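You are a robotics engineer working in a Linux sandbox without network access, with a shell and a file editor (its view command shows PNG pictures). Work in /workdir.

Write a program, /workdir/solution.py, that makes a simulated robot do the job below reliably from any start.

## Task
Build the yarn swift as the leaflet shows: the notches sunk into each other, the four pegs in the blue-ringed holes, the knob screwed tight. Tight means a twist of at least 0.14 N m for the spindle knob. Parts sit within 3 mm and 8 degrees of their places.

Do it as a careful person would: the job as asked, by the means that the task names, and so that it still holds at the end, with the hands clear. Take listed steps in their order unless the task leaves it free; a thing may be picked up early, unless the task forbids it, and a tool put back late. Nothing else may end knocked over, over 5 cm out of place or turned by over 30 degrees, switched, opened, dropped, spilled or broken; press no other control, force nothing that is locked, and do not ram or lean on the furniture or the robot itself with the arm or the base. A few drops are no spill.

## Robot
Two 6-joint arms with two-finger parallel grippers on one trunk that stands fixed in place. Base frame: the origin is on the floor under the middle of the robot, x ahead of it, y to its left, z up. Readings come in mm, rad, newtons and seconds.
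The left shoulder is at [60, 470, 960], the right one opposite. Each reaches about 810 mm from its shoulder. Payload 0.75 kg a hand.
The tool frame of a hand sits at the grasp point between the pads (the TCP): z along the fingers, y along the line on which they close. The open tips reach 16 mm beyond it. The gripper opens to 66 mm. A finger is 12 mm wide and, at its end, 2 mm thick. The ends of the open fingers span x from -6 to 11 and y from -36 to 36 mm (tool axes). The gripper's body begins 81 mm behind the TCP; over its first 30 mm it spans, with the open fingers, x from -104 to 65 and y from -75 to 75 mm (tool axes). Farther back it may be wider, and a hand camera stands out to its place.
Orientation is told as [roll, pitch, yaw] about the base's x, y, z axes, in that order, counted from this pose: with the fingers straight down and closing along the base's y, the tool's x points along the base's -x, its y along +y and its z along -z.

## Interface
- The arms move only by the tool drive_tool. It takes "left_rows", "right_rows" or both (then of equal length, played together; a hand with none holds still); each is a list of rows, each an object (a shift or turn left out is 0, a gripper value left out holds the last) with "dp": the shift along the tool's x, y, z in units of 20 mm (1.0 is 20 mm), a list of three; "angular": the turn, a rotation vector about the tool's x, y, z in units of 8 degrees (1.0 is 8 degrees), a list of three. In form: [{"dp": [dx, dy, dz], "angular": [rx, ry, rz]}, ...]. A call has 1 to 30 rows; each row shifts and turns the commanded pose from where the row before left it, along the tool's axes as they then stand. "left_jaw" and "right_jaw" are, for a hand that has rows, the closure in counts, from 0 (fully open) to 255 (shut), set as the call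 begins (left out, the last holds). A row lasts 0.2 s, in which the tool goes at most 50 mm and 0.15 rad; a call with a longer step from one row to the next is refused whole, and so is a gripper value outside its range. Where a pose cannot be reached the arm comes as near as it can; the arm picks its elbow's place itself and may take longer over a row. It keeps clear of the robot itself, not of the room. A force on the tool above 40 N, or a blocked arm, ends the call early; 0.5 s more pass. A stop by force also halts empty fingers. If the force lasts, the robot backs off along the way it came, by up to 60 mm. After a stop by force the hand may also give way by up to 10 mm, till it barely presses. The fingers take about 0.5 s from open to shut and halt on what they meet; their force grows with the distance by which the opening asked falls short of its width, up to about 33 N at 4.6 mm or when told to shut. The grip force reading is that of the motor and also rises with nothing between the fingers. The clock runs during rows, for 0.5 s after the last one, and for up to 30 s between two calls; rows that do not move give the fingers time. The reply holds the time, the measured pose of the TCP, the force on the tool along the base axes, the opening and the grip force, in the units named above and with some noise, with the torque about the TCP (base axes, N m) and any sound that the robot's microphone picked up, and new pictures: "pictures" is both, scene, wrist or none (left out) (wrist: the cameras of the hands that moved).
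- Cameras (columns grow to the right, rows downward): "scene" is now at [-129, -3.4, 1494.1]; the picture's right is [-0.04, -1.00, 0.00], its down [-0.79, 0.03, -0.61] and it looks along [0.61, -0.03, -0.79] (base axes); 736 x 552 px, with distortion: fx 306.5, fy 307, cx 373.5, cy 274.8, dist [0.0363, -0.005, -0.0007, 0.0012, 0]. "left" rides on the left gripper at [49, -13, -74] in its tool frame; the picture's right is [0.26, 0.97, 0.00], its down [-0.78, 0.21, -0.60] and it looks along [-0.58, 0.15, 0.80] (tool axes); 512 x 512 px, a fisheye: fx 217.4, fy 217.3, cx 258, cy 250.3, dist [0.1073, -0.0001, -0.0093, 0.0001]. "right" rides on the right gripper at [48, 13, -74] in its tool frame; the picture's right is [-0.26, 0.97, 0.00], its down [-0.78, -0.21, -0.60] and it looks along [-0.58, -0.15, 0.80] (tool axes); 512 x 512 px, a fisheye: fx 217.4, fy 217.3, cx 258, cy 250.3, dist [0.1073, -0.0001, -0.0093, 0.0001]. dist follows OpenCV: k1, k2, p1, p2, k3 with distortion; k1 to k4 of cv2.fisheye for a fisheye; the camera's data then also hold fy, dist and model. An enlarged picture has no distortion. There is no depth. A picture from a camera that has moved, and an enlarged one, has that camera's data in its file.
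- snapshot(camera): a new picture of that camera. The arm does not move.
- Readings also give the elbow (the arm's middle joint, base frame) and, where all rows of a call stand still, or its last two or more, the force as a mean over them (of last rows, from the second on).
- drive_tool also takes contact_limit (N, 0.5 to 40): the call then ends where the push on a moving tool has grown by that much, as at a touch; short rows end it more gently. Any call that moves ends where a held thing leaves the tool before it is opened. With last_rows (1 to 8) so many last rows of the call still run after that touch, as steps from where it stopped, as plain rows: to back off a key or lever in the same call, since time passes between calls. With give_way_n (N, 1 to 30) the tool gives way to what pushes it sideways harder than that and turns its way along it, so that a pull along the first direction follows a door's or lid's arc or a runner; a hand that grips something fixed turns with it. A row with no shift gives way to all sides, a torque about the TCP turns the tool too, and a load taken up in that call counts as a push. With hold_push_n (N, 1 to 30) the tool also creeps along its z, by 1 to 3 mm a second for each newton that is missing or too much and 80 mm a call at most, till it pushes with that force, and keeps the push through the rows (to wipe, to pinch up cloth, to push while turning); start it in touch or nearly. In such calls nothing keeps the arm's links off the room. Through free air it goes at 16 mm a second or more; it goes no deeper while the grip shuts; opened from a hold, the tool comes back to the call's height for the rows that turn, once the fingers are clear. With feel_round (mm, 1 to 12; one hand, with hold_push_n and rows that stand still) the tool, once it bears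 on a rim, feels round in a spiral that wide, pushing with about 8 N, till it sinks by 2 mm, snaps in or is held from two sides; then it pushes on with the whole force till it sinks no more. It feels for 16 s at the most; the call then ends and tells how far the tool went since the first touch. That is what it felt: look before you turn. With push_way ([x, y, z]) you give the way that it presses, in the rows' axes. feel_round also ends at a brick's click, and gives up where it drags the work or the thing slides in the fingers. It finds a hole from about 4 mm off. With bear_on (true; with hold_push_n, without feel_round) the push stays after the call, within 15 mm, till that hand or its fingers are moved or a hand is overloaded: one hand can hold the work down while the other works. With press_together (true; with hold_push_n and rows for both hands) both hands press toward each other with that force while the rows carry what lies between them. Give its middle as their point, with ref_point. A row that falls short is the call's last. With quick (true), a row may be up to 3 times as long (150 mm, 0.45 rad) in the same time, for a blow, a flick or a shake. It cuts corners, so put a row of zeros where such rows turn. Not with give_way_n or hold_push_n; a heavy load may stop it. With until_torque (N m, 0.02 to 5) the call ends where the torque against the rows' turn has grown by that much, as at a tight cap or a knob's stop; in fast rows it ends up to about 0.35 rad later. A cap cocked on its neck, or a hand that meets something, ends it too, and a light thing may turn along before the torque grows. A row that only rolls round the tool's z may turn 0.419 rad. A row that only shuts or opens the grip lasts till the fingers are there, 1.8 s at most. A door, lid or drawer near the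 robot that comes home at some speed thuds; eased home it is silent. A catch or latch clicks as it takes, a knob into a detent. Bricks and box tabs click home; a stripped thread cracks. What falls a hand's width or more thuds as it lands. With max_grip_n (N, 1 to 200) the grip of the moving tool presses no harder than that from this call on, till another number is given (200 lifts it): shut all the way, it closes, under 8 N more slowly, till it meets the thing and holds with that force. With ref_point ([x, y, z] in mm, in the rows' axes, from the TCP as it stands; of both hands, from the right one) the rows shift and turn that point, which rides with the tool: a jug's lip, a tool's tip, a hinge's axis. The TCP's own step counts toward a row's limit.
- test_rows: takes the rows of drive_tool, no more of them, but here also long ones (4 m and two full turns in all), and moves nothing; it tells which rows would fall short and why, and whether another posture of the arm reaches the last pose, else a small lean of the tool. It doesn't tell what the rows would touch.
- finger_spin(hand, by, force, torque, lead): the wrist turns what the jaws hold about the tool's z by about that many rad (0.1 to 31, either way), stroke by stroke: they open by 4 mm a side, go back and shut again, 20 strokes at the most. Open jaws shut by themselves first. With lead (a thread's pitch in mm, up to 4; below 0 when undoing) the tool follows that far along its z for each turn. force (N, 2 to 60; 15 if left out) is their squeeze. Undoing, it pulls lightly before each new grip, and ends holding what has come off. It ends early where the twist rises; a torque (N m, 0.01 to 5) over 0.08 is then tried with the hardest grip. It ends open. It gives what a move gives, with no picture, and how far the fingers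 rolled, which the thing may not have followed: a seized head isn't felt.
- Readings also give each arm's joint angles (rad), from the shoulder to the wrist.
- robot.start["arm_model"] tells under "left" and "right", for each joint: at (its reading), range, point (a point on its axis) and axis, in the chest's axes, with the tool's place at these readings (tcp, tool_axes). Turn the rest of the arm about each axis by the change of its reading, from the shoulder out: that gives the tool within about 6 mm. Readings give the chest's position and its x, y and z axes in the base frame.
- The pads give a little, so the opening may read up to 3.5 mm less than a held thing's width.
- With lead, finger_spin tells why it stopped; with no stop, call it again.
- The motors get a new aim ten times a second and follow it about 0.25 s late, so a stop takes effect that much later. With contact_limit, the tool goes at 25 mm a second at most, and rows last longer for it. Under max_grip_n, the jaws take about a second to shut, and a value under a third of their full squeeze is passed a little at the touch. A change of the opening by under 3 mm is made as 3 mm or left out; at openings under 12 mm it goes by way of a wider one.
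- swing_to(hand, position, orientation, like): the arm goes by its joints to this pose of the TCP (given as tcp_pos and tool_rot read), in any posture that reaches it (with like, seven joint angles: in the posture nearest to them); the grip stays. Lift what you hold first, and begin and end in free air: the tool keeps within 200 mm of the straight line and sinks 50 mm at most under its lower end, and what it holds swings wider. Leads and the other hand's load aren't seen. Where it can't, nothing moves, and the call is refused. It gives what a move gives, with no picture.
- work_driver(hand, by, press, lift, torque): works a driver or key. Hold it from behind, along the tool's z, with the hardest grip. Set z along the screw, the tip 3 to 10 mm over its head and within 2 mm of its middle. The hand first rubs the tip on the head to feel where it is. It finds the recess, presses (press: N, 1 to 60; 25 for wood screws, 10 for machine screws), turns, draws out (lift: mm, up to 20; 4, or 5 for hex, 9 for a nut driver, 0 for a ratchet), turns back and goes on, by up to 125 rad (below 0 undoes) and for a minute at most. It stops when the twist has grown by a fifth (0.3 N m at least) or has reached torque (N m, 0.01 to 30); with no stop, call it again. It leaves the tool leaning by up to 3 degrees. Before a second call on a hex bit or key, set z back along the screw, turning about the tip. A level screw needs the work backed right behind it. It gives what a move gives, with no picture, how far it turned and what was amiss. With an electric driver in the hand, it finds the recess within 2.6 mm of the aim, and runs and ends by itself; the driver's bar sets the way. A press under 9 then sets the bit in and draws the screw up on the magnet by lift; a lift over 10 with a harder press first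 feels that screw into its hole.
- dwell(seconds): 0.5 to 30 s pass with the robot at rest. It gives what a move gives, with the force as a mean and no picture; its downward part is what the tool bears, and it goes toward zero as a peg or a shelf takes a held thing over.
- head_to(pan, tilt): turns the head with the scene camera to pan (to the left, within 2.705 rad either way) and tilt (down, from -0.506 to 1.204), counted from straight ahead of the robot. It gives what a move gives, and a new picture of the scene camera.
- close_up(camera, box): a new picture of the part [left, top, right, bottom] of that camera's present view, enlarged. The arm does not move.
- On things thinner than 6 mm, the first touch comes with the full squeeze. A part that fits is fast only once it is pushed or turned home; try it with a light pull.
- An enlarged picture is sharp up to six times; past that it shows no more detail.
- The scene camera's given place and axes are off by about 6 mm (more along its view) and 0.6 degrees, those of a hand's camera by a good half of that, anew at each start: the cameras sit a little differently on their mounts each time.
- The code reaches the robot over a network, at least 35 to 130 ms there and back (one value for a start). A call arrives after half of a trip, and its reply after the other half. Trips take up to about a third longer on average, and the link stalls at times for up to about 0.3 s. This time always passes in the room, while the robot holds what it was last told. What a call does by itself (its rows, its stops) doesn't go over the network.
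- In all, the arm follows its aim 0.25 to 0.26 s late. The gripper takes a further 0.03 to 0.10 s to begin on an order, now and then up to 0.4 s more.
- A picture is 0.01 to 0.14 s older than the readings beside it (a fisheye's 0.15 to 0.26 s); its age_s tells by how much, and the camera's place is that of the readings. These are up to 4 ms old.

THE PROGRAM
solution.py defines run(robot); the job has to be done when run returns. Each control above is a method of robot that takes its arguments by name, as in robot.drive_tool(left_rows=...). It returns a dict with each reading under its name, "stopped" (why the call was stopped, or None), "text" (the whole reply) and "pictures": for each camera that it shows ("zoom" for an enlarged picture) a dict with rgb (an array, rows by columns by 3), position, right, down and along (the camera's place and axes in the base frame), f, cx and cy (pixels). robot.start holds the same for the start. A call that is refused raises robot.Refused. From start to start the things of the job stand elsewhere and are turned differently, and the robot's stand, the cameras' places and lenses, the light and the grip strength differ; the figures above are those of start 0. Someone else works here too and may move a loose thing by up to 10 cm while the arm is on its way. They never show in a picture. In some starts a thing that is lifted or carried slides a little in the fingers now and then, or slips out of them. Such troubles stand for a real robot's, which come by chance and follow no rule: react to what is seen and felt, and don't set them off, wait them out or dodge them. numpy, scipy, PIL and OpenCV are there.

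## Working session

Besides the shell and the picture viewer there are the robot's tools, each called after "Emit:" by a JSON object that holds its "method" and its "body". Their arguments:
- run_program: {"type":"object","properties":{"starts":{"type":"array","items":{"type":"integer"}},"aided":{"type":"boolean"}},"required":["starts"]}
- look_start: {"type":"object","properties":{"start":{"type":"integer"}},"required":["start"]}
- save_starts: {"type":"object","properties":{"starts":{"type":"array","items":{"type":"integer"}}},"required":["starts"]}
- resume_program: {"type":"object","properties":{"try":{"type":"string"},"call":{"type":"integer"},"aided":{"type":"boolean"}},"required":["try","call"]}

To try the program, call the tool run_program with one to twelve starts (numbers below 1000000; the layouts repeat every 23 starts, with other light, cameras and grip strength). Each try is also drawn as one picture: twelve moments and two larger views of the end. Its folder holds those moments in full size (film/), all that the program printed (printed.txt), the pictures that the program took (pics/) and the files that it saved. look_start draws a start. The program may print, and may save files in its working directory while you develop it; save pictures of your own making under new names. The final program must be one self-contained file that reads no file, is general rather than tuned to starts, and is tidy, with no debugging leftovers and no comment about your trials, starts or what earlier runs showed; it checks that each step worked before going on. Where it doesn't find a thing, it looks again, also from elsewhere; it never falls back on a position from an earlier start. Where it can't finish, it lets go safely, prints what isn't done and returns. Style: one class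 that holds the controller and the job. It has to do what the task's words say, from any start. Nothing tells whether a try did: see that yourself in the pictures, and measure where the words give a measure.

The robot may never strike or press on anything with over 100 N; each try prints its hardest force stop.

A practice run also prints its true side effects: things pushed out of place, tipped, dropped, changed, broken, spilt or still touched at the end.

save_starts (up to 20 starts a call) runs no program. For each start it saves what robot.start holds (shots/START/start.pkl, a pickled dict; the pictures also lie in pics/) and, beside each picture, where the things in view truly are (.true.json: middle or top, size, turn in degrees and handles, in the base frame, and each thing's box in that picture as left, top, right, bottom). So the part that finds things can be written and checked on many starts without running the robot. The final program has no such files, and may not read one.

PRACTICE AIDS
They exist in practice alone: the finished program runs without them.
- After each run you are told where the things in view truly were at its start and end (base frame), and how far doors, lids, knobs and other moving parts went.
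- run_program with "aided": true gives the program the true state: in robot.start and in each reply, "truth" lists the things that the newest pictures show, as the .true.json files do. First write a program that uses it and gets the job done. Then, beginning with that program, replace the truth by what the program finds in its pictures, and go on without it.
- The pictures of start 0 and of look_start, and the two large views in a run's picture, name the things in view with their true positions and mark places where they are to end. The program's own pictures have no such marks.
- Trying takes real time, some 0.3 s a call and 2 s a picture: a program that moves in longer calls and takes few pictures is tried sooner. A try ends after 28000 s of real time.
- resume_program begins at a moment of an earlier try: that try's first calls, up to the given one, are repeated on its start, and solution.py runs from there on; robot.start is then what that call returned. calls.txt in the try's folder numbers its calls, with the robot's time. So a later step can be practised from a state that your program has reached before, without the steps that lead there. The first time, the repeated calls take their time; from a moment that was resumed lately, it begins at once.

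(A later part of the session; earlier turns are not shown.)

Emit:
{"method": "run_program", "body": {"starts": [2001,2002,2003,2004,2005,2006,2007,2008,2009,2010,2011,2012]}}

```text
start 2001: the program ran to its end; ended at 862 s after 436 calls; force stops 0; side effects: none; picture: runs/092_start2001/film.png
truly, at the start (base frame, mm): long swift foot middle [569.0, -20.0, 785.0], turned 106.0 degrees; short swift foot middle [376.0, 194.0, 750.0], turned 92.0 degrees; tall spacer middle [464.0, -234.0, 755.0], turned -120.0 degrees; lower swift arm middle [567.0, 456.0, 749.0], turned 180.0 degrees; upper swift arm middle [583.0, 361.0, 749.0], turned -13.0 degrees; nylon washer middle [458.0, 30.0, 745.0], turned 166.0 degrees; skein peg middle [637.0, -230.0, 802.0], turned -104.0 degrees; skein peg middle [626.0, -271.0, 802.0], turned -104.0 degrees; skein peg middle [616.0, -313.0, 802.0], turned -104.0 degrees; skein peg middle [605.0, -355.0, 802.0], turned -104.0 degrees; yarn guide post middle [595.0, -397.0, 810.0], turned -104.0 degrees; spindle knob middle [491.0, -369.0, 751.0], turned -67.0 degrees
truly, at the end (base frame, mm): long swift foot middle [435.0, -53.0, 785.0], turned -33.0 degrees; short swift foot middle [402.0, -32.0, 750.0], turned -122.0 degrees; tall spacer middle [402.0, -31.0, 775.0], turned 88.0 degrees; lower swift arm middle [402.0, -32.0, 799.0], turned 13.0 degrees; upper swift arm middle [402.0, -32.0, 799.0], turned -76.0 degrees; nylon washer middle [402.0, -32.0, 813.0], turned 144.0 degrees; skein peg middle [295.0, -57.0, 847.0], turned 103.0 degrees; skein peg middle [509.0, -6.0, 847.0], turned -3.0 degrees; skein peg middle [376.0, 75.0, 847.0], turned 13.0 degrees; skein peg middle [427.0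, -139.0, 847.0], turned 101.0 degrees; yarn guide post middle [555.0, -131.0, 806.0], turned -33.0 degrees; spindle knob middle [402.0, -32.0, 830.0], turned -125.0 degrees
The swift is built.

start 2002: the program ran to its end; ended at 754 s after 405 calls; force stops 0; side effects: none; picture: runs/092_start2002/film.png
truly, at the start (base frame, mm): long swift foot middle [437.0, -93.0, 785.0], turned -14.0 degrees; short swift foot middle [452.0, 125.0, 750.0], turned -19.0 degrees; tall spacer middle [605.0, -222.0, 755.0], turned -146.0 degrees; lower swift arm middle [490.0, 446.0, 749.0], turned 125.0 degrees; upper swift arm middle [506.0, 270.0, 749.0], turned 1.0 degrees; nylon washer middle [367.0, -406.0, 745.0], turned 141.0 degrees; skein peg middle [601.0, -315.0, 802.0], turned -96.0 degrees; skein peg middle [597.0, -358.0, 802.0], turned -96.0 degrees; skein peg middle [593.0, -401.0, 802.0], turned -96.0 degrees; skein peg middle [588.0, -444.0, 802.0], turned -96.0 degrees; yarn guide post middle [584.0, -486.0, 810.0], turned -96.0 degrees; spindle knob middle [451.0, -378.0, 751.0], turned 118.0 degrees; peg block middle [593.0, -401.0, 752.0], turned -96.0 degrees
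truly, at the end (base frame, mm): long swift foot middle [362.0, -60.0, 785.0], turned -93.0 degrees; short swift foot middle [364.0, -21.0, 750.0], turned 177.0 degrees; lower swift arm middle [364.0, -20.0, 799.0], turned -45.0 degrees; upper swift arm middle [364.0, -20.0, 799.0], turned 44.0 degrees; nylon washer middle [364.0, -20.0, 813.0], turned -158.0 degrees; skein peg middle [441.0, -98.0, 847.0], turned -32.0 degrees; skein peg middle [287.0, 57.0, 847.0], turned 44.0 degrees; skein peg middle [442.0, 57.0, 847.0], turned 44.0 degrees; skein peg middle [284.0, -96.0, 847.0], turned -48.0 degrees; yarn guide post middle [355.0, -202.0, 806.0], turned 87.0 degrees; spindle knob middle [364.0, -20.0, 830.0], turned -50.0 degrees
The swift is built.

start 2003: the program ran to its end; ended at 823 s after 423 calls; force stops 0; side effects: none; picture: runs/092_start2003/film.png
truly, at the start (base frame, mm): long swift foot middle [491.0, -63.0, 785.0], turned 71.0 degrees; short swift foot middle [443.0, 202.0, 750.0], turned -2.0 degrees; tall spacer middle [314.0, -446.0, 755.0], turned -122.0 degrees; lower swift arm middle [482.0, 313.0, 749.0], turned -12.0 degrees; upper swift arm middle [499.0, 464.0, 749.0], turned -1.0 degrees; nylon washer middle [370.0, -101.0, 745.0], turned 27.0 degrees; skein peg middle [498.0, -355.0, 802.0], turned -105.0 degrees; skein peg middle [487.0, -397.0, 802.0], turned -105.0 degrees; skein peg middle [476.0, -438.0, 802.0], turned -105.0 degrees; skein peg middle [465.0, -480.0, 802.0], turned -105.0 degrees; yarn guide post middle [454.0, -521.0, 810.0], turned -105.0 degrees; spindle knob middle [599.0, -351.0, 751.0], turned -156.0 degrees; peg block middle [476.0, -438.0, 752.0], turned -105.0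 degrees
truly, at the end (base frame, mm): long swift foot middle [375.0, -66.0, 785.0], turned -81.0 degrees; short swift foot middle [368.0, -27.0, 750.0], turned -171.0 degrees; tall spacer middle [369.0, -27.0, 775.0], turned 156.0 degrees; lower swift arm middle [369.0, -26.0, 799.0], turned 145.0 degrees; upper swift arm middle [369.0, -26.0, 799.0], turned 55.0 degrees; nylon washer middle [368.0, -27.0, 813.0], turned 50.0 degrees; skein peg middle [459.0, -89.0, 847.0], turned -36.0 degrees; skein peg middle [279.0, 36.0, 847.0], turned 144.0 degrees; skein peg middle [432.0, 64.0, 847.0], turned 55.0 degrees; skein peg middle [307.0, -116.0, 847.0], turned -37.0 degrees; yarn guide post middle [398.0, -206.0, 806.0], turned -81.0 degrees; spindle knob middle [368.0, -27.0, 830.0], turned 53.0 degrees; peg block middle [475.0, -438.0, 752.0], turned -105.0 degrees
The swift is built.

start 2004: the program ran to its end; ended at 921 s after 455 calls; force stops 0; side effects: none; picture: runs/092_start2004/film.png
truly, at the start (base frame, mm): long swift foot middle [378.0, 71.0, 785.0], turned -109.0 degrees; short swift foot middle [414.0, 293.0, 750.0], turned -1.0 degrees; tall spacer middle [381.0, -306.0, 755.0], turned -40.0 degrees; lower swift arm middle [461.0, 376.0, 749.0], turned 169.0 degrees; upper swift arm middle [512.0, 553.0, 749.0], turned -178.0 degrees; nylon washer middle [618.0, 38.0, 745.0], turned -12.0 degrees; skein peg middle [485.0, -154.0, 802.0], turned -96.0 degrees; skein peg middle [481.0, -197.0, 802.0], turned -96.0 degrees; skein peg middle [476.0, -239.0, 802.0], turned -96.0 degrees; skein peg middle [471.0, -282.0, 802.0], turned -96.0 degrees; yarn guide post middle [466.0, -325.0, 810.0], turned -96.0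 degrees; spindle knob middle [345.0, -371.0, 751.0], turned -32.0 degrees; peg block middle [476.0, -239.0, 752.0], turned -96.0 degrees
truly, at the end (base frame, mm): long swift foot middle [348.0, -30.0, 785.0], turned -93.0 degrees; short swift foot middle [350.0, 10.0, 750.0], turned 177.0 degrees; lower swift arm middle [349.0, 10.0, 799.0], turned 130.0 degrees; upper swift arm middle [349.0, 9.0, 799.0], turned 40.0 degrees; nylon washer middle [349.0, 9.0, 813.0], turned 67.0 degrees; skein peg middle [278.0, 93.0, 847.0], turned 54.0 degrees; skein peg middle [419.0, -74.0, 847.0], turned 39.0 degrees; skein peg middle [265.0, -61.0, 847.0], turned 128.0 degrees; skein peg middle [433.0, 81.0, 847.0], turned 53.0 degrees; yarn guide post middle [341.0, -172.0, 806.0], turned -92.0 degrees; spindle knob middle [349.0, 10.0, 830.0], turned 78.0 degrees
peg 4: the peg 4 does not sit in its place
The swift is built.

start 2005: the program ran to its end; ended at 814 s after 409 calls; force stops 0; side effects: none; picture: runs/092_start2005/film.png
truly, at the start (base frame, mm): long swift foot middle [459.0, 68.0, 785.0], turned -99.0 degrees; short swift foot middle [555.0, -6.0, 750.0], turned -91.0 degrees; tall spacer middle [339.0, -359.0, 755.0], turned -54.0 degrees; lower swift arm middle [492.0, 419.0, 749.0], turned 173.0 degrees; upper swift arm middle [519.0, 289.0, 749.0], turned -2.0 degrees; nylon washer middle [528.0, -353.0, 745.0], turned 16.0 degrees; skein peg middle [625.0, -260.0, 802.0], turned -82.0 degrees; skein peg middle [631.0, -303.0, 802.0], turned -82.0 degrees; skein peg middle [637.0, -345.0, 802.0], turned -82.0 degrees; skein peg middle [643.0, -388.0, 802.0], turned -82.0 degrees; yarn guide post middle [649.0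, -431.0, 810.0], turned -82.0 degrees; spindle knob middle [351.0, -213.0, 751.0], turned 109.0 degrees
truly, at the end (base frame, mm): long swift foot middle [380.0, -38.0, 785.0], turned -124.0 degrees; short swift foot middle [403.0, -5.0, 750.0], turned 146.0 degrees; lower swift arm middle [403.0, -4.0, 799.0], turned -78.0 degrees; upper swift arm middle [402.0, -4.0, 799.0], turned -168.0 degrees; nylon washer middle [403.0, -5.0, 813.0], turned 68.0 degrees; skein peg middle [424.0, -112.0, 847.0], turned -90.0 degrees; skein peg middle [379.0, 102.0, 847.0], turned 14.0 degrees; skein peg middle [296.0, -27.0, 847.0], turned 101.0 degrees; skein peg middle [510.0, 19.0, 847.0], turned 13.0 degrees; yarn guide post middle [300.0, -156.0, 806.0], turned 56.0 degrees; spindle knob middle [403.0, -5.0, 830.0], turned -117.0 degrees
The swift is built.

start 2006: the program ran to its end; ended at 797 s after 419 calls; force stops 0; side effects: none; picture: runs/092_start2006/film.png
truly, at the start (base frame, mm): long swift foot middle [582.0, 237.0, 785.0], turned -171.0 degrees; short swift foot middle [425.0, 29.0, 750.0], turned 77.0 degrees; tall spacer middle [354.0, -373.0, 755.0], turned -103.0 degrees; lower swift arm middle [447.0, 459.0, 749.0], turned -177.0 degrees; upper swift arm middle [635.0, 361.0, 749.0], turned 178.0 degrees; nylon washer middle [592.0, 101.0, 745.0], turned -98.0 degrees; skein peg middle [592.0, -230.0, 802.0], turned -105.0 degrees; skein peg middle [580.0, -271.0, 802.0], turned -105.0 degrees; skein peg middle [569.0, -313.0, 802.0], turned -105.0 degrees; skein peg middle [557.0, -354.0, 802.0], turned -105.0 degrees; yarn guide post middle [546.0, -395.0, 810.0], turned -105.0 degrees; spindle knob middle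 [608.0, -110.0, 751.0], turned -166.0 degrees
truly, at the end (base frame, mm): long swift foot middle [339.0, -14.0, 785.0], turned -115.0 degrees; short swift foot middle [355.0, 22.0, 750.0], turned 155.0 degrees; tall spacer middle [356.0, 22.0, 775.0], turned 141.0 degrees; lower swift arm middle [356.0, 23.0, 799.0], turned 110.0 degrees; upper swift arm middle [356.0, 23.0, 799.0], turned -161.0 degrees; nylon washer middle [356.0, 22.0, 813.0], turned 156.0 degrees; skein peg middle [393.0, -82.0, 847.0], turned -72.0 degrees; skein peg middle [318.0, 127.0, 847.0], turned 11.0 degrees; skein peg middle [253.0, -12.0, 847.0], turned 106.0 degrees; skein peg middle [460.0, 59.0, 847.0], turned 19.0 degrees; yarn guide post middle [279.0, -143.0, 806.0], turned 64.0 degrees; spindle knob middle [356.0, 22.0, 830.0], turned -146.0 degrees
The swift is built.

start 2007: the program ran to its end; ended at 787 s after 409 calls; force stops 0; side effects: none; picture: runs/092_start2007/film.png
truly, at the start (base frame, mm): long swift foot middle [429.0, -74.0, 785.0], turned -18.0 degrees; short swift foot middle [498.0, 34.0, 750.0], turned -3.0 degrees; tall spacer middle [291.0, -255.0, 755.0], turned 177.0 degrees; lower swift arm middle [548.0, 329.0, 749.0], turned -17.0 degrees; upper swift arm middle [431.0, 169.0, 749.0], turned -7.0 degrees; nylon washer middle [654.0, -590.0, 745.0], turned 134.0 degrees; skein peg middle [565.0, -302.0, 802.0], turned -109.0 degrees; skein peg middle [551.0, -343.0, 802.0], turned -109.0 degrees; skein peg middle [537.0, -384.0, 802.0], turned -109.0 degrees; skein peg middle [523.0, -424.0, 802.0], turned -109.0 degrees; yarn guide post middle [509.0, -465.0, 810.0], turned -109.0 degrees; spindle knob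 middle [346.0, -252.0, 751.0], turned -50.0 degrees; peg block middle [537.0, -384.0, 752.0], turned -109.0 degrees; swift leaflet middle [741.0, -92.0, 873.0], turned -89.0 degrees
truly, at the end (base frame, mm): long swift foot middle [406.0, -60.0, 785.0], turned -31.0 degrees; short swift foot middle [372.0, -40.0, 750.0], turned -120.0 degrees; lower swift arm middle [372.0, -40.0, 799.0], turned -165.0 degrees; upper swift arm middle [373.0, -39.0, 799.0], turned -75.0 degrees; nylon washer middle [372.0, -39.0, 813.0], turned 144.0 degrees; skein peg middle [477.0, -14.0, 847.0], turned 15.0 degrees; skein peg middle [265.0, -67.0, 847.0], turned -74.0 degrees; skein peg middle [345.0, 66.0, 847.0], turned 12.0 degrees; skein peg middle [400.0, -144.0, 847.0], turned -75.0 degrees; yarn guide post middle [529.0, -132.0, 806.0], turned -30.0 degrees; spindle knob middle [372.0, -39.0, 830.0], turned 41.0 degrees
The swift is built.

start 2008: the program ran to its end; ended at 858 s after 453 calls; force stops 0; side effects: none; picture: runs/092_start2008/film.png
truly, at the start (base frame, mm): long swift foot middle [509.0, 69.0, 785.0], turned 79.0 degrees; short swift foot middle [347.0, 84.0, 750.0], turned -95.0 degrees; tall spacer middle [530.0, -566.0, 755.0], turned 23.0 degrees; lower swift arm middle [481.0, 336.0, 749.0], turned -5.0 degrees; upper swift arm middle [442.0, 268.0, 749.0], turned 1.0 degrees; nylon washer middle [529.0, -128.0, 745.0], turned -24.0 degrees; skein peg middle [543.0, -288.0, 802.0], turned -77.0 degrees; skein peg middle [553.0, -330.0, 802.0], turned -77.0 degrees; skein peg middle [562.0, -372.0, 802.0], turned -77.0 degrees; skein peg middle [572.0, -414.0, 802.0], turned -77.0 degrees; yarn guide post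 middle [582.0, -456.0, 810.0], turned -77.0 degrees; spindle knob middle [595.0, -160.0, 751.0], turned 138.0 degrees; peg block middle [562.0, -372.0, 752.0], turned -77.0 degrees; swift leaflet middle [761.0, 16.0, 873.0], turned -83.0 degrees
truly, at the end (base frame, mm): long swift foot middle [405.0, -32.0, 785.0], turned -16.0 degrees; short swift foot middle [366.0, -22.0, 750.0], turned -105.0 degrees; tall spacer middle [367.0, -22.0, 775.0], turned -52.0 degrees; lower swift arm middle [367.0, -21.0, 799.0], turned -150.0 degrees; upper swift arm middle [367.0, -21.0, 799.0], turned -60.0 degrees; nylon washer middle [367.0, -22.0, 813.0], turned -25.0 degrees; skein peg middle [461.0, 32.0, 847.0], turned 30.0 degrees; skein peg middle [271.0, -76.0, 847.0], turned -62.0 degrees; skein peg middle [423.0, -116.0, 847.0], turned -58.0 degrees; skein peg middle [312.0, 74.0, 847.0], turned 120.0 degrees; yarn guide post middle [542.0, -70.0, 806.0], turned -17.0 degrees; spindle knob middle [366.0, -22.0, 830.0], turned -26.0 degrees
The swift is built.

start 2009: the program ran to its end; ended at 981 s after 484 calls; force stops 0; side effects: none; picture: runs/092_start2009/film.png
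truly, at the start (base frame, mm): long swift foot middle [504.0, 73.0, 785.0], turned 26.0 degrees; short swift foot middle [543.0, 242.0, 750.0], turned 22.0 degrees; tall spacer middle [591.0, -383.0, 755.0], turned 108.0 degrees; lower swift arm middle [514.0, 497.0, 749.0], turned 173.0 degrees; upper swift arm middle [440.0, 392.0, 749.0], turned -13.0 degrees; nylon washer middle [450.0, -110.0, 745.0], turned 139.0 degrees; skein peg middle [469.0, -172.0, 802.0], turned -80.0 degrees; skein peg middle [477.0, -214.0, 802.0], turned -80.0 degrees; skein peg middle [485.0, -257.0, 802.0], turned -80.0 degrees; skein peg middle [493.0, -299.0, 802.0], turned -80.0 degrees; yarn guide post middle [500.0, -341.0, 810.0], turned -80.0 degrees; spindle knob middle [542.0, -100.0, 751.0], turned 134.0 degrees; peg block middle [485.0, -257.0, 752.0], turned -80.0 degrees
truly, at the end (base frame, mm): long swift foot middle [348.0, -42.0, 785.0], turned -110.0 degrees; short swift foot middle [361.0, -5.0, 750.0], turned -20.0 degrees; tall spacer middle [361.0, -5.0, 775.0], turned 28.0 degrees; lower swift arm middle [361.0, -4.0, 799.0], turned 115.0 degrees; upper swift arm middle [361.0, -4.0, 799.0], turned 25.0 degrees; nylon washer middle [361.0, -4.0, 813.0], turned 32.0 degrees; skein peg middle [314.0, 95.0, 847.0], turned 11.0 degrees; skein peg middle [405.0, -105.0, 847.0], turned 23.0 degrees; skein peg middle [263.0, -49.0, 847.0], turned -157.0 degrees; skein peg middle [461.0, 42.0, 847.0], turned 26.0 degrees; yarn guide post middle [300.0, -176.0, 806.0], turned -110.0 degrees; spindle knob middle [361.0, -5.0, 830.0], turned -1.0 degrees
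long foot: the washer is not where it was
peg 1: the peg 1 does not sit in its place
The swift is built.

start 2010: the program ran to its end; ended at 795 s after 398 calls; force stops 0; side effects: none; picture: runs/092_start2010/film.png
truly, at the start (base frame, mm): long swift foot middle [409.0, -12.0, 785.0], turned -62.0 degrees; short swift foot middle [379.0, 274.0, 750.0], turned 172.0 degrees; tall spacer middle [365.0, -207.0, 755.0], turned 158.0 degrees; lower swift arm middle [324.0, 443.0, 749.0], turned 9.0 degrees; upper swift arm middle [377.0, 343.0, 749.0], turned 0.0 degrees; nylon washer middle [189.0, 25.0, 745.0], turned -109.0 degrees; skein peg middle [503.0, -207.0, 802.0], turned -68.0 degrees; skein peg middle [519.0, -247.0, 802.0], turned -68.0 degrees; skein peg middle [535.0, -287.0, 802.0], turned -68.0 degrees; skein peg middle [551.0, -327.0, 802.0], turned -68.0 degrees; yarn guide post middle [567.0, -367.0, 810.0], turned -68.0 degrees; spindle knob middle [313.0, -379.0, 751.0], turned -77.0 degrees; peg block middle [535.0, -287.0, 752.0], turned -68.0 degrees; swift leaflet middle [719.0, -38.0, 873.0], turned -89.0 degrees
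truly, at the end (base frame, mm): long swift foot middle [341.0, -43.0, 785.0], turned -112.0 degrees; short swift foot middle [356.0, -6.0, 750.0], turned -22.0 degrees; tall spacer middle [356.0, -6.0, 775.0], turned -12.0 degrees; lower swift arm middle [356.0, -5.0, 799.0], turned -67.0 degrees; upper swift arm middle [356.0, -5.0, 799.0], turned -157.0 degrees; nylon washer middle [356.0, -6.0, 813.0], turned -71.0 degrees; skein peg middle [398.0, -107.0, 847.0], turned -70.0 degrees; skein peg middle [313.0, 95.0, 847.0], turned 24.0 degrees; skein peg middle [256.0, -48.0, 847.0], turned 111.0 degrees; skein peg middle [457.0, 38.0, 847.0], turned 23.0 degrees; yarn guide post middle [287.0, -175.0, 806.0], turned 67.0 degrees; spindle knob middle [356.0, -6.0, 830.0], turned 50.0 degrees
The swift is built.

start 2011: the program ran to its end; ended at 870 s after 452 calls; force stops 0; side effects: none; picture: runs/092_start2011/film.png
truly, at the start (base frame, mm): long swift foot middle [497.0, -104.0, 785.0], turned -92.0 degrees; short swift foot middle [378.0, -71.0, 750.0], turned -83.0 degrees; tall spacer middle [574.0, -135.0, 755.0], turned -155.0 degrees; lower swift arm middle [417.0, 396.0, 749.0], turned 24.0 degrees; upper swift arm middle [448.0, 208.0, 749.0], turned -2.0 degrees; nylon washer middle [525.0, -410.0, 745.0], turned -145.0 degrees; skein peg middle [601.0, -286.0, 802.0], turned -90.0 degrees; skein peg middle [601.0, -329.0, 802.0], turned -90.0 degrees; skein peg middle [601.0, -372.0, 802.0], turned -90.0 degrees; skein peg middle [600.0, -415.0, 802.0], turned -90.0 degrees; yarn guide post middle [600.0, -458.0, 810.0], turned -90.0 degrees; spindle knob middle [324.0, -295.0, 751.0], turned -129.0 degrees
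truly, at the end (base frame, mm): long swift foot middle [401.0, -80.0, 785.0], turned -65.0 degrees; short swift foot middle [384.0, -43.0, 750.0], turned -154.0 degrees; lower swift arm middle [385.0, -43.0, 799.0], turned 162.0 degrees; upper swift arm middle [385.0, -43.0, 799.0], turned 72.0 degrees; nylon washer middle [384.0, -43.0, 813.0], turned -114.0 degrees; skein peg middle [280.0, -9.0, 847.0], turned 74.0 degrees; skein peg middle [490.0, -77.0, 847.0], turned -19.0 degrees; skein peg middle [351.0, -148.0, 847.0], turned 160.0 degrees; skein peg middle [418.0, 61.0, 847.0], turned 70.0 degrees; yarn guide post middle [461.0, -208.0, 806.0], turned 111.0 degrees; spindle knob middle [384.0, -43.0, 830.0], turned -6.0 degrees
The swift is built.

start 2012: the program ran to its end; ended at 824 s after 444 calls; force stops 0; side effects: none; picture: runs/092_start2012/film.png
truly, at the start (base frame, mm): long swift foot middle [429.0, -93.0, 785.0], turned 180.0 degrees; short swift foot middle [483.0, 113.0, 750.0], turned 21.0 degrees; tall spacer middle [384.0, -203.0, 755.0], turned -95.0 degrees; lower swift arm middle [534.0, 469.0, 749.0], turned -25.0 degrees; upper swift arm middle [484.0, 306.0, 749.0], turned -170.0 degrees; nylon washer middle [282.0, 11.0, 745.0], turned -170.0 degrees; skein peg middle [577.0, -174.0, 802.0], turned -121.0 degrees; skein peg middle [555.0, -211.0, 802.0], turned -121.0 degrees; skein peg middle [533.0, -248.0, 802.0], turned -121.0 degrees; skein peg middle [510.0, -284.0, 802.0], turned -121.0 degrees; yarn guide post middle [488.0, -321.0, 810.0], turned -121.0 degrees; spindle knob middle [374.0, -431.0, 751.0], turned 52.0 degrees; peg block middle [533.0, -248.0, 752.0], turned -121.0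 degrees
truly, at the end (base frame, mm): long swift foot middle [420.0, -30.0, 785.0], turned -15.0 degrees; short swift foot middle [381.0, -19.0, 750.0], turned -105.0 degrees; lower swift arm middle [382.0, -19.0, 799.0], turned -149.0 degrees; upper swift arm middle [381.0, -19.0, 799.0], turned 122.0 degrees; nylon washer middle [381.0, -19.0, 813.0], turned -84.0 degrees; skein peg middle [476.0, 38.0, 847.0], turned -55.0 degrees; skein peg middle [287.0, -75.0, 847.0], turned -61.0 degrees; skein peg middle [440.0, -112.0, 847.0], turned -59.0 degrees; skein peg middle [323.0, 75.0, 847.0], turned 50.0 degrees; yarn guide post middle [556.0, -67.0, 806.0], turned -15.0 degrees; spindle knob middle [381.0, -19.0, 830.0], turned 121.0 degrees
The swift is built.
```

View /workdir/runs/092_start2009/film.png

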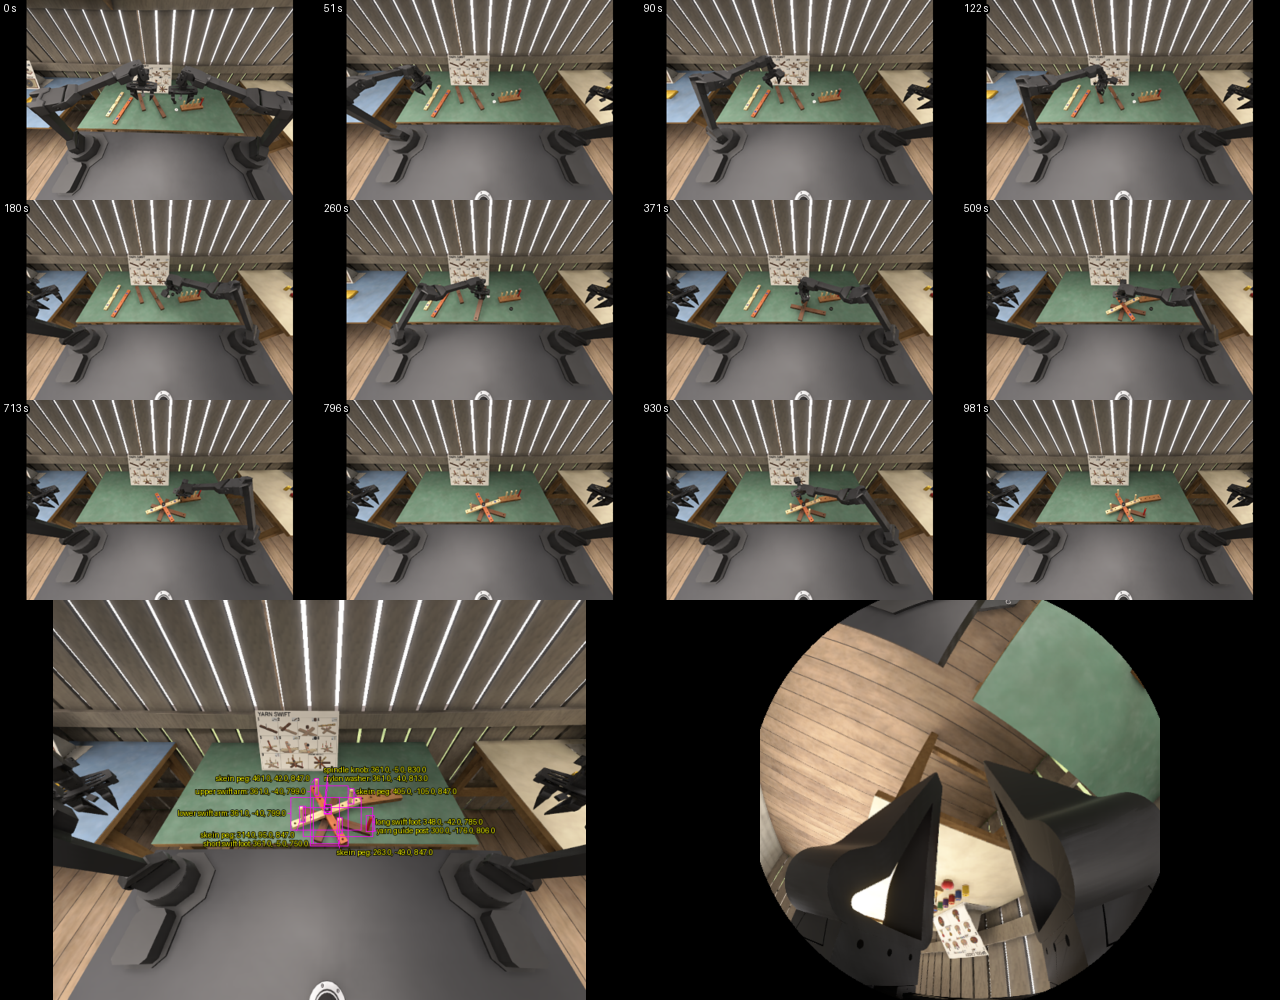

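```bash
cd /workdir && cp -r src dev/src_0830 && cp solution.py dev/final_0830.py
```

```text
(no output)
```

Emit:
{"method": "run_program", "body": {"starts": [2013,2014,2015,2016,2017,2018,2019,2020,2021,2022,2023,2024]}}

```text
start 2013: the program ran to its end; ended at 992 s after 509 calls; force stops 0; side effects: none; picture: runs/093_start2013/film.png
truly, at the start (base frame, mm): long swift foot middle [529.0, -95.0, 785.0], turned 148.0 degrees; short swift foot middle [395.0, 106.0, 750.0], turned 153.0 degrees; tall spacer middle [336.0, -11.0, 755.0], turned -30.0 degrees; lower swift arm middle [471.0, 373.0, 749.0], turned -180.0 degrees; upper swift arm middle [439.0, 319.0, 749.0], turned 2.0 degrees; nylon washer middle [343.0, -221.0, 745.0], turned 112.0 degrees; skein peg middle [636.0, -284.0, 802.0], turned -126.0 degrees; skein peg middle [611.0, -319.0, 802.0], turned -126.0 degrees; skein peg middle [586.0, -354.0, 802.0], turned -126.0 degrees; skein peg middle [561.0, -389.0, 802.0], turned -126.0 degrees; yarn guide post middle [536.0, -424.0, 810.0], turned -126.0 degrees; spindle knob middle [318.0, -485.0, 751.0], turned 23.0 degrees
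truly, at the end (base frame, mm): long swift foot middle [415.0, -37.0, 785.0], turned -36.0 degrees; short swift foot middle [382.0, -14.0, 750.0], turned -125.0 degrees; lower swift arm middle [383.0, -14.0, 799.0], turned 12.0 degrees; upper swift arm middle [383.0, -15.0, 799.0], turned 102.0 degrees; nylon washer middle [383.0, -14.0, 813.0], turned 146.0 degrees; skein peg middle [491.0, 9.0, 847.0], turned 11.0 degrees; skein peg middle [274.0, -37.0, 847.0], turned -77.0 degrees; skein peg middle [359.0, 92.0, 847.0], turned 11.0 degrees; skein peg middle [406.0, -123.0, 847.0], turned 88.0 degrees; yarn guide post middle [530.0, -121.0, 806.0], turned -36.0 degrees; spindle knob middle [383.0, -14.0, 830.0], turned -11.0 degrees
lower arm: the lower arm has slipped out of the fingers
upper arm: the upper arm has slipped out of the fingers
The swift is built.

start 2014: the program ran to its end; ended at 782 s after 390 calls; force stops 0; side effects: none; picture: runs/093_start2014/film.png
truly, at the start (base frame, mm): long swift foot middle [505.0, -80.0, 785.0], turned 59.0 degrees; short swift foot middle [401.0, 133.0, 750.0], turned 165.0 degrees; tall spacer middle [311.0, -195.0, 755.0], turned 73.0 degrees; lower swift arm middle [449.0, 360.0, 749.0], turned -14.0 degrees; upper swift arm middle [506.0, 213.0, 749.0], turned 1.0 degrees; nylon washer middle [536.0, -278.0, 745.0], turned -101.0 degrees; skein peg middle [574.0, -374.0, 802.0], turned -125.0 degrees; skein peg middle [549.0, -409.0, 802.0], turned -125.0 degrees; skein peg middle [524.0, -445.0, 802.0], turned -125.0 degrees; skein peg middle [499.0, -480.0, 802.0], turned -125.0 degrees; yarn guide post middle [474.0, -515.0, 810.0], turned -125.0 degrees; spindle knob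 middle [299.0, -311.0, 751.0], turned 61.0 degrees; peg block middle [524.0, -445.0, 752.0], turned -125.0 degrees
truly, at the end (base frame, mm): long swift foot middle [375.0, -60.0, 785.0], turned -79.0 degrees; short swift foot middle [367.0, -22.0, 750.0], turned 11.0 degrees; lower swift arm middle [367.0, -21.0, 799.0], turned 147.0 degrees; upper swift arm middle [368.0, -21.0, 799.0], turned -123.0 degrees; nylon washer middle [367.0, -21.0, 813.0], turned -91.0 degrees; skein peg middle [458.0, -82.0, 847.0], turned -34.0 degrees; skein peg middle [276.0, 38.0, 847.0], turned 55.0 degrees; skein peg middle [309.0, -114.0, 847.0], turned 40.0 degrees; skein peg middle [427.0, 71.0, 847.0], turned 56.0 degrees; yarn guide post middle [402.0, -200.0, 806.0], turned 100.0 degrees; spindle knob middle [367.0, -21.0, 830.0], turned 162.0 degrees; peg block middle [522.0, -445.0, 752.0], turned -125.0 degrees
The swift is built.

start 2015: the program ran to its end; ended at 815 s after 431 calls; force stops 0; side effects: none; picture: runs/093_start2015/film.png
truly, at the start (base frame, mm): long swift foot middle [432.0, 10.0, 785.0], turned -162.0 degrees; short swift foot middle [416.0, 179.0, 750.0], turned -157.0 degrees; tall spacer middle [411.0, -329.0, 755.0], turned 155.0 degrees; lower swift arm middle [422.0, 477.0, 749.0], turned -154.0 degrees; upper swift arm middle [526.0, 325.0, 749.0], turned 3.0 degrees; nylon washer middle [587.0, -91.0, 745.0], turned -81.0 degrees; skein peg middle [522.0, -284.0, 802.0], turned -64.0 degrees; skein peg middle [542.0, -323.0, 802.0], turned -64.0 degrees; skein peg middle [561.0, -361.0, 802.0], turned -64.0 degrees; skein peg middle [580.0, -400.0, 802.0], turned -64.0 degrees; yarn guide post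 middle [599.0, -438.0, 810.0], turned -64.0 degrees; spindle knob middle [481.0, -105.0, 751.0], turned -54.0 degrees; peg block middle [561.0, -361.0, 752.0], turned -64.0 degrees
truly, at the end (base frame, mm): long swift foot middle [368.0, -50.0, 785.0], turned -96.0 degrees; short swift foot middle [371.0, -11.0, 750.0], turned 174.0 degrees; lower swift arm middle [372.0, -10.0, 799.0], turned -54.0 degrees; upper swift arm middle [372.0, -10.0, 799.0], turned 38.0 degrees; nylon washer middle [372.0, -11.0, 813.0], turned -154.0 degrees; skein peg middle [308.0, 79.0, 847.0], turned 110.0 degrees; skein peg middle [437.0, -98.0, 847.0], turned 126.0 degrees; skein peg middle [459.0, 58.0, 847.0], turned 41.0 degrees; skein peg middle [286.0, -78.0, 847.0], turned -50.0 degrees; yarn guide post middle [354.0, -192.0, 806.0], turned 85.0 degrees; spindle knob middle [372.0, -10.0, 830.0], turned -40.0 degrees
The swift is built.

start 2016: the program ran to its end; ended at 905 s after 460 calls; force stops 0; side effects: none; picture: runs/093_start2016/film.png
truly, at the start (base frame, mm): long swift foot middle [404.0, -32.0, 785.0], turned 76.0 degrees; short swift foot middle [414.0, 182.0, 750.0], turned 5.0 degrees; tall spacer middle [337.0, -238.0, 755.0], turned 152.0 degrees; lower swift arm middle [457.0, 352.0, 749.0], turned -176.0 degrees; upper swift arm middle [459.0, 276.0, 749.0], turned 5.0 degrees; nylon washer middle [533.0, -164.0, 745.0], turned 4.0 degrees; skein peg middle [541.0, -224.0, 802.0], turned -87.0 degrees; skein peg middle [543.0, -267.0, 802.0], turned -87.0 degrees; skein peg middle [544.0, -310.0, 802.0], turned -87.0 degrees; skein peg middle [546.0, -353.0, 802.0], turned -87.0 degrees; yarn guide post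 middle [548.0, -396.0, 810.0], turned -87.0 degrees; spindle knob middle [449.0, -472.0, 751.0], turned -9.0 degrees; peg block middle [544.0, -310.0, 752.0], turned -87.0 degrees
truly, at the end (base frame, mm): long swift foot middle [362.0, -45.0, 785.0], turned -96.0 degrees; short swift foot middle [365.0, -5.0, 750.0], turned 174.0 degrees; tall spacer middle [366.0, -5.0, 775.0], turned 57.0 degrees; lower swift arm middle [366.0, -5.0, 799.0], turned 128.0 degrees; upper swift arm middle [366.0, -4.0, 799.0], turned 39.0 degrees; nylon washer middle [365.0, -5.0, 813.0], turned 117.0 degrees; skein peg middle [434.0, -91.0, 847.0], turned 40.0 degrees; skein peg middle [297.0, 81.0, 847.0], turned 39.0 degrees; skein peg middle [450.0, 66.0, 847.0], turned 42.0 degrees; skein peg middle [281.0, -74.0, 847.0], turned -51.0 degrees; yarn guide post middle [347.0, -186.0, 806.0], turned -95.0 degrees; spindle knob middle [365.0, -5.0, 830.0], turned 51.0 degrees
short foot: the short foot is not where it was
The swift is built.

start 2017: the program ran to its end; ended at 947 s after 480 calls; force stops 0; side effects: none; picture: runs/093_start2017/film.png
truly, at the start (base frame, mm): long swift foot middle [460.0, -50.0, 785.0], turned -171.0 degrees; short swift foot middle [399.0, 166.0, 750.0], turned 174.0 degrees; tall spacer middle [298.0, -269.0, 755.0], turned 74.0 degrees; lower swift arm middle [563.0, 377.0, 749.0], turned 172.0 degrees; upper swift arm middle [554.0, 279.0, 749.0], turned -7.0 degrees; nylon washer middle [374.0, -281.0, 745.0], turned -170.0 degrees; skein peg middle [628.0, -303.0, 802.0], turned -110.0 degrees; skein peg middle [613.0, -344.0, 802.0], turned -110.0 degrees; skein peg middle [599.0, -384.0,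 802.0], turned -110.0 degrees; skein peg middle [584.0, -424.0, 802.0], turned -110.0 degrees; yarn guide post middle [569.0, -465.0, 810.0], turned -110.0 degrees; spindle knob middle [490.0, -384.0, 751.0], turned -146.0 degrees
truly, at the end (base frame, mm): long swift foot middle [373.0, -70.0, 785.0], turned -92.0 degrees; short swift foot middle [374.0, -30.0, 750.0], turned -2.0 degrees; tall spacer middle [374.0, -30.0, 775.0], turned -20.0 degrees; lower swift arm middle [375.0, -29.0, 799.0], turned 132.0 degrees; upper swift arm middle [375.0, -29.0, 799.0], turned -138.0 degrees; nylon washer middle [375.0, -29.0, 813.0], turned -114.0 degrees; skein peg middle [301.0, 51.0, 847.0], turned 42.0 degrees; skein peg middle [448.0, -111.0, 847.0], turned -50.0 degrees; skein peg middle [456.0, 45.0, 847.0], turned -46.0 degrees; skein peg middle [294.0, -102.0, 847.0], turned 118.0 degrees; yarn guide post middle [368.0, -212.0, 806.0], turned 87.0 degrees; spindle knob middle [375.0, -30.0, 830.0], turned -104.0 degrees
lower arm: the lower arm has slipped out of the fingers
knob: the knob is not where it was
The swift is built.

start 2018: the program ran to its end; ended at 809 s after 414 calls; force stops 0; side effects: none; picture: runs/093_start2018/film.png
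truly, at the start (base frame, mm): long swift foot middle [383.0, -294.0, 785.0], turned -109.0 degrees; short swift foot middle [380.0, 34.0, 750.0], turned -90.0 degrees; tall spacer middle [301.0, -48.0, 755.0], turned -78.0 degrees; lower swift arm middle [473.0, 449.0, 749.0], turned -148.0 degrees; upper swift arm middle [504.0, 289.0, 749.0], turned -4.0 degrees; nylon washer middle [568.0, -153.0, 745.0], turned 179.0 degrees; skein peg middle [522.0, -240.0, 802.0], turned -84.0 degrees; skein peg middle [527.0, -283.0, 802.0], turned -84.0 degrees; skein peg middle [532.0, -326.0, 802.0], turned -84.0 degrees; skein peg middle [537.0, -368.0, 802.0], turned -84.0 degrees; yarn guide post middle [542.0, -411.0, 810.0], turned -84.0 degrees; spindle knob middle [411.0, -532.0, 751.0], turned -43.0 degrees; peg block middle [532.0, -326.0, 752.0], turned -84.0 degrees; swift leaflet middle [725.0, 20.0, 873.0], turned -86.0 degrees
truly, at the end (base frame, mm): long swift foot middle [365.0, -46.0, 785.0], turned -114.0 degrees; short swift foot middle [380.0, -9.0, 750.0], turned -24.0 degrees; lower swift arm middle [381.0, -9.0, 799.0], turned -67.0 degrees; upper swift arm middle [381.0, -8.0, 799.0], turned -157.0 degrees; nylon washer middle [381.0, -9.0, 813.0], turned 158.0 degrees; skein peg middle [338.0, 92.0, 847.0], turned 21.0 degrees; skein peg middle [423.0, -111.0, 847.0], turned 21.0 degrees; skein peg middle [482.0, 33.0, 847.0], turned 43.0 degrees; skein peg middle [278.0, -51.0, 847.0], turned 36.0 degrees; yarn guide post middle [308.0, -175.0, 806.0], turned -113.0 degrees; spindle knob middle [381.0, -9.0, 830.0], turned -114.0 degrees
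The swift is built.

start 2019: the program ran to its end; ended at 889 s after 466 calls; force stops 0; side effects: none; picture: runs/093_start2019/film.png
truly, at the start (base frame, mm): long swift foot middle [532.0, -5.0, 785.0], turned 95.0 degrees; short swift foot middle [630.0, 17.0, 750.0], turned -106.0 degrees; tall spacer middle [614.0, -215.0, 755.0], turned 17.0 degrees; lower swift arm middle [599.0, 450.0, 749.0], turned 18.0 degrees; upper swift arm middle [538.0, 264.0, 749.0], turned 20.0 degrees; nylon washer middle [375.0, -158.0, 745.0], turned 136.0 degrees; skein peg middle [560.0, -279.0, 802.0], turned -75.0 degrees; skein peg middle [571.0, -321.0, 802.0], turned -75.0 degrees; skein peg middle [582.0, -362.0, 802.0], turned -75.0 degrees; skein peg middle [593.0, -404.0, 802.0], turned -75.0 degrees; yarn guide post middle [604.0, -446.0, 810.0], turned -75.0 degrees; spindle knob middle [486.0, -224.0, 751.0], turned 23.0 degrees; peg block middle [582.0, -362.0, 752.0], turned -75.0 degrees
truly, at the end (base frame, mm): long swift foot middle [423.0, -54.0, 785.0], turned -30.0 degrees; short swift foot middle [388.0, -34.0, 750.0], turned 60.0 degrees; lower swift arm middle [389.0, -34.0, 799.0], turned 14.0 degrees; upper swift arm middle [389.0, -34.0, 799.0], turned -75.0 degrees; nylon washer middle [389.0, -34.0, 813.0], turned 166.0 degrees; skein peg middle [494.0, -9.0, 847.0], turned 13.0 degrees; skein peg middle [281.0, -60.0, 847.0], turned -74.0 degrees; skein peg middle [417.0, -140.0, 847.0], turned 107.0 degrees; skein peg middle [360.0, 72.0, 847.0], turned 15.0 degrees; yarn guide post middle [547.0, -124.0, 806.0], turned -31.0 degrees; spindle knob middle [389.0, -34.0, 830.0], turned 114.0 degrees
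The swift is built.

start 2020: the program ran to its end; ended at 755 s after 396 calls; force stops 0; side effects: none; picture: runs/093_start2020/film.png
truly, at the start (base frame, mm): long swift foot middle [493.0, -112.0, 785.0], turned 84.0 degrees; short swift foot middle [432.0, 152.0, 750.0], turned 19.0 degrees; tall spacer middle [411.0, -176.0, 755.0], turned -119.0 degrees; lower swift arm middle [450.0, 383.0, 749.0], turned -30.0 degrees; upper swift arm middle [454.0, 252.0, 749.0], turned 0.0 degrees; nylon washer middle [295.0, -172.0, 745.0], turned -87.0 degrees; skein peg middle [615.0, -328.0, 802.0], turned -128.0 degrees; skein peg middle [589.0, -362.0, 802.0], turned -128.0 degrees; skein peg middle [563.0, -396.0, 802.0], turned -128.0 degrees; skein peg middle [536.0, -430.0, 802.0], turned -128.0 degrees; yarn guide post middle [510.0, -464.0, 810.0], turned -128.0 degrees; spindle knob middle [281.0, -445.0, 751.0], turned 116.0 degrees
truly, at the end (base frame, mm): long swift foot middle [414.0, -51.0, 785.0], turned -39.0 degrees; short swift foot middle [382.0, -27.0, 750.0], turned -128.0 degrees; lower swift arm middle [383.0, -26.0, 799.0], turned -176.0 degrees; upper swift arm middle [383.0, -26.0, 799.0], turned -85.0 degrees; nylon washer middle [382.0, -27.0, 813.0], turned -129.0 degrees; skein peg middle [393.0, -134.0, 847.0], turned 109.0 degrees; skein peg middle [493.0, -17.0, 847.0], turned -83.0 degrees; skein peg middle [273.0, -34.0, 847.0], turned -70.0 degrees; skein peg middle [372.0, 83.0, 847.0], turned 7.0 degrees; yarn guide post middle [524.0, -141.0, 806.0], turned -39.0 degrees; spindle knob middle [383.0, -26.0, 830.0], turned -111.0 degrees
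The swift is built.

start 2021: the program ran to its end; ended at 795 s after 438 calls; force stops 0; side effects: none; picture: runs/093_start2021/film.png
truly, at the start (base frame, mm): long swift foot middle [505.0, 103.0, 785.0], turned 12.0 degrees; short swift foot middle [624.0, 224.0, 750.0], turned 0.0 degrees; tall spacer middle [488.0, -429.0, 755.0], turned 134.0 degrees; lower swift arm middle [552.0, 418.0, 749.0], turned -5.0 degrees; upper swift arm middle [581.0, 314.0, 749.0], turned 2.0 degrees; nylon washer middle [370.0, -89.0, 745.0], turned 142.0 degrees; skein peg middle [636.0, -172.0, 802.0], turned -101.0 degrees; skein peg middle [628.0, -214.0, 802.0], turned -101.0 degrees; skein peg middle [620.0, -256.0, 802.0], turned -101.0 degrees; skein peg middle [611.0, -298.0, 802.0], turned -101.0 degrees; yarn guide post middle [603.0, -340.0, 810.0], turned -101.0 degrees; spindle knob middle [469.0, -290.0, 751.0], turned 91.0 degrees
truly, at the end (base frame, mm): long swift foot middle [435.0, -46.0, 785.0], turned -27.0 degrees; short swift foot middle [399.0, -28.0, 750.0], turned -117.0 degrees; lower swift arm middle [399.0, -27.0, 799.0], turned -162.0 degrees; upper swift arm middle [400.0, -27.0, 799.0], turned -71.0 degrees; nylon washer middle [399.0, -28.0, 813.0], turned -135.0 degrees; skein peg middle [503.0, 7.0, 847.0], turned -85.0 degrees; skein peg middle [296.0, -62.0, 847.0], turned 107.0 degrees; skein peg middle [434.0, -132.0, 847.0], turned -73.0 degrees; skein peg middle [365.0, 77.0, 847.0], turned 17.0 degrees; yarn guide post middle [561.0, -110.0, 806.0], turned -27.0 degrees; spindle knob middle [399.0, -28.0, 830.0], turned -87.0 degrees
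The swift is built.

start 2022: the program ran to its end; ended at 920 s after 451 calls; force stops 0; side effects: none; picture: runs/093_start2022/film.png
truly, at the start (base frame, mm): long swift foot middle [501.0, 101.0, 785.0], turned 79.0 degrees; short swift foot middle [355.0, 161.0, 750.0], turned -94.0 degrees; tall spacer middle [314.0, -137.0, 755.0], turned 1.0 degrees; lower swift arm middle [469.0, 443.0, 749.0], turned -177.0 degrees; upper swift arm middle [562.0, 362.0, 749.0], turned 1.0 degrees; nylon washer middle [387.0, -21.0, 745.0], turned -98.0 degrees; skein peg middle [386.0, -245.0, 802.0], turned -63.0 degrees; skein peg middle [405.0, -284.0, 802.0], turned -63.0 degrees; skein peg middle [424.0, -322.0, 802.0], turned -63.0 degrees; skein peg middle [443.0, -361.0, 802.0], turned -63.0 degrees; yarn guide post middle [463.0, -399.0, 810.0], turned -63.0 degrees; spindle knob middle [497.0, -151.0, 751.0], turned 92.0 degrees; peg block middle [424.0, -322.0, 752.0], turned -63.0 degrees
truly, at the end (base frame, mm): long swift foot middle [352.0, 12.0, 785.0], turned 107.0 degrees; short swift foot middle [363.0, -26.0, 750.0], turned -162.0 degrees; lower swift arm middle [363.0, -26.0, 799.0], turned -27.0 degrees; upper swift arm middle [363.0, -25.0, 799.0], turned -117.0 degrees; nylon washer middle [363.0, -26.0, 813.0], turned -33.0 degrees; skein peg middle [266.0, 25.0, 847.0], turned 153.0 degrees; skein peg middle [461.0, -77.0, 847.0], turned 151.0 degrees; skein peg middle [313.0, -123.0, 847.0], turned 151.0 degrees; skein peg middle [413.0, 73.0, 847.0], turned 65.0 degrees; yarn guide post middle [311.0, 148.0, 806.0], turned 108.0 degrees; spindle knob middle [363.0, -26.0, 830.0], turned -86.0 degrees
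The swift is built.

start 2023: the program ran to its end; ended at 801 s after 406 calls; force stops 0; side effects: none; picture: runs/093_start2023/film.png
truly, at the start (base frame, mm): long swift foot middle [436.0, 81.0, 785.0], turned -45.0 degrees; short swift foot middle [494.0, 276.0, 750.0], turned 1.0 degrees; tall spacer middle [299.0, -396.0, 755.0], turned 50.0 degrees; lower swift arm middle [492.0, 549.0, 749.0], turned -165.0 degrees; upper swift arm middle [467.0, 354.0, 749.0], turned -1.0 degrees; nylon washer middle [599.0, 80.0, 745.0], turned -7.0 degrees; skein peg middle [522.0, -108.0, 802.0], turned -81.0 degrees; skein peg middle [529.0, -151.0, 802.0], turned -81.0 degrees; skein peg middle [535.0, -193.0, 802.0], turned -81.0 degrees; skein peg middle [541.0, -236.0, 802.0], turned -81.0 degrees; yarn guide post middle [548.0, -279.0, 810.0], turned -81.0 degrees; spindle knob middle [678.0, -233.0, 751.0], turned -133.0 degrees
truly, at the end (base frame, mm): long swift foot middle [356.0, -47.0, 785.0], turned -104.0 degrees; short swift foot middle [365.0, -8.0, 750.0], turned 166.0 degrees; tall spacer middle [366.0, -8.0, 775.0], turned -52.0 degrees; lower swift arm middle [365.0, -8.0, 799.0], turned 122.0 degrees; upper swift arm middle [365.0, -8.0, 799.0], turned 33.0 degrees; nylon washer middle [365.0, -8.0, 813.0], turned -67.0 degrees; skein peg middle [423.0, -103.0, 847.0], turned -59.0 degrees; skein peg middle [307.0, 85.0, 847.0], turned 33.0 degrees; skein peg middle [457.0, 50.0, 847.0], turned 32.0 degrees; skein peg middle [272.0, -68.0, 847.0], turned -59.0 degrees; yarn guide post middle [323.0, -184.0, 806.0], turned 76.0 degrees; spindle knob middle [366.0, -8.0, 830.0], turned 49.0 degrees
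The swift is built.

start 2024: the program ran to its end; ended at 836 s after 427 calls; force stops 0; side effects: none; picture: runs/093_start2024/film.png
truly, at the start (base frame, mm): long swift foot middle [569.0, -20.0, 785.0], turned 106.0 degrees; short swift foot middle [376.0, 194.0, 750.0], turned 92.0 degrees; tall spacer middle [464.0, -234.0, 755.0], turned -120.0 degrees; lower swift arm middle [567.0, 456.0, 749.0], turned 180.0 degrees; upper swift arm middle [583.0, 361.0, 749.0], turned -13.0 degrees; nylon washer middle [458.0, 30.0, 745.0], turned 166.0 degrees; skein peg middle [637.0, -230.0, 802.0], turned -104.0 degrees; skein peg middle [626.0, -271.0, 802.0], turned -104.0 degrees; skein peg middle [616.0, -313.0, 802.0], turned -104.0 degrees; skein peg middle [605.0, -355.0, 802.0], turned -104.0 degrees; yarn guide post middle [595.0, -397.0, 810.0], turned -104.0 degrees; spindle knob middle [491.0, -369.0, 751.0], turned -67.0 degrees
truly, at the end (base frame, mm): long swift foot middle [432.0, -55.0, 785.0], turned -31.0 degrees; short swift foot middle [398.0, -34.0, 750.0], turned -121.0 degrees; tall spacer middle [398.0, -33.0, 775.0], turned -45.0 degrees; lower swift arm middle [398.0, -34.0, 799.0], turned 16.0 degrees; upper swift arm middle [398.0, -34.0, 799.0], turned -73.0 degrees; nylon washer middle [398.0, -34.0, 813.0], turned 144.0 degrees; skein peg middle [294.0, -64.0, 847.0], turned 106.0 degrees; skein peg middle [503.0, -5.0, 847.0], turned 1.0 degrees; skein peg middle [367.0, 71.0, 847.0], turned 15.0 degrees; skein peg middle [430.0, -139.0, 847.0], turned 105.0 degrees; yarn guide post middle [554.0, -129.0, 806.0], turned -31.0 degrees; spindle knob middle [398.0, -34.0, 830.0], turned -122.0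 degrees
The swift is built.
```

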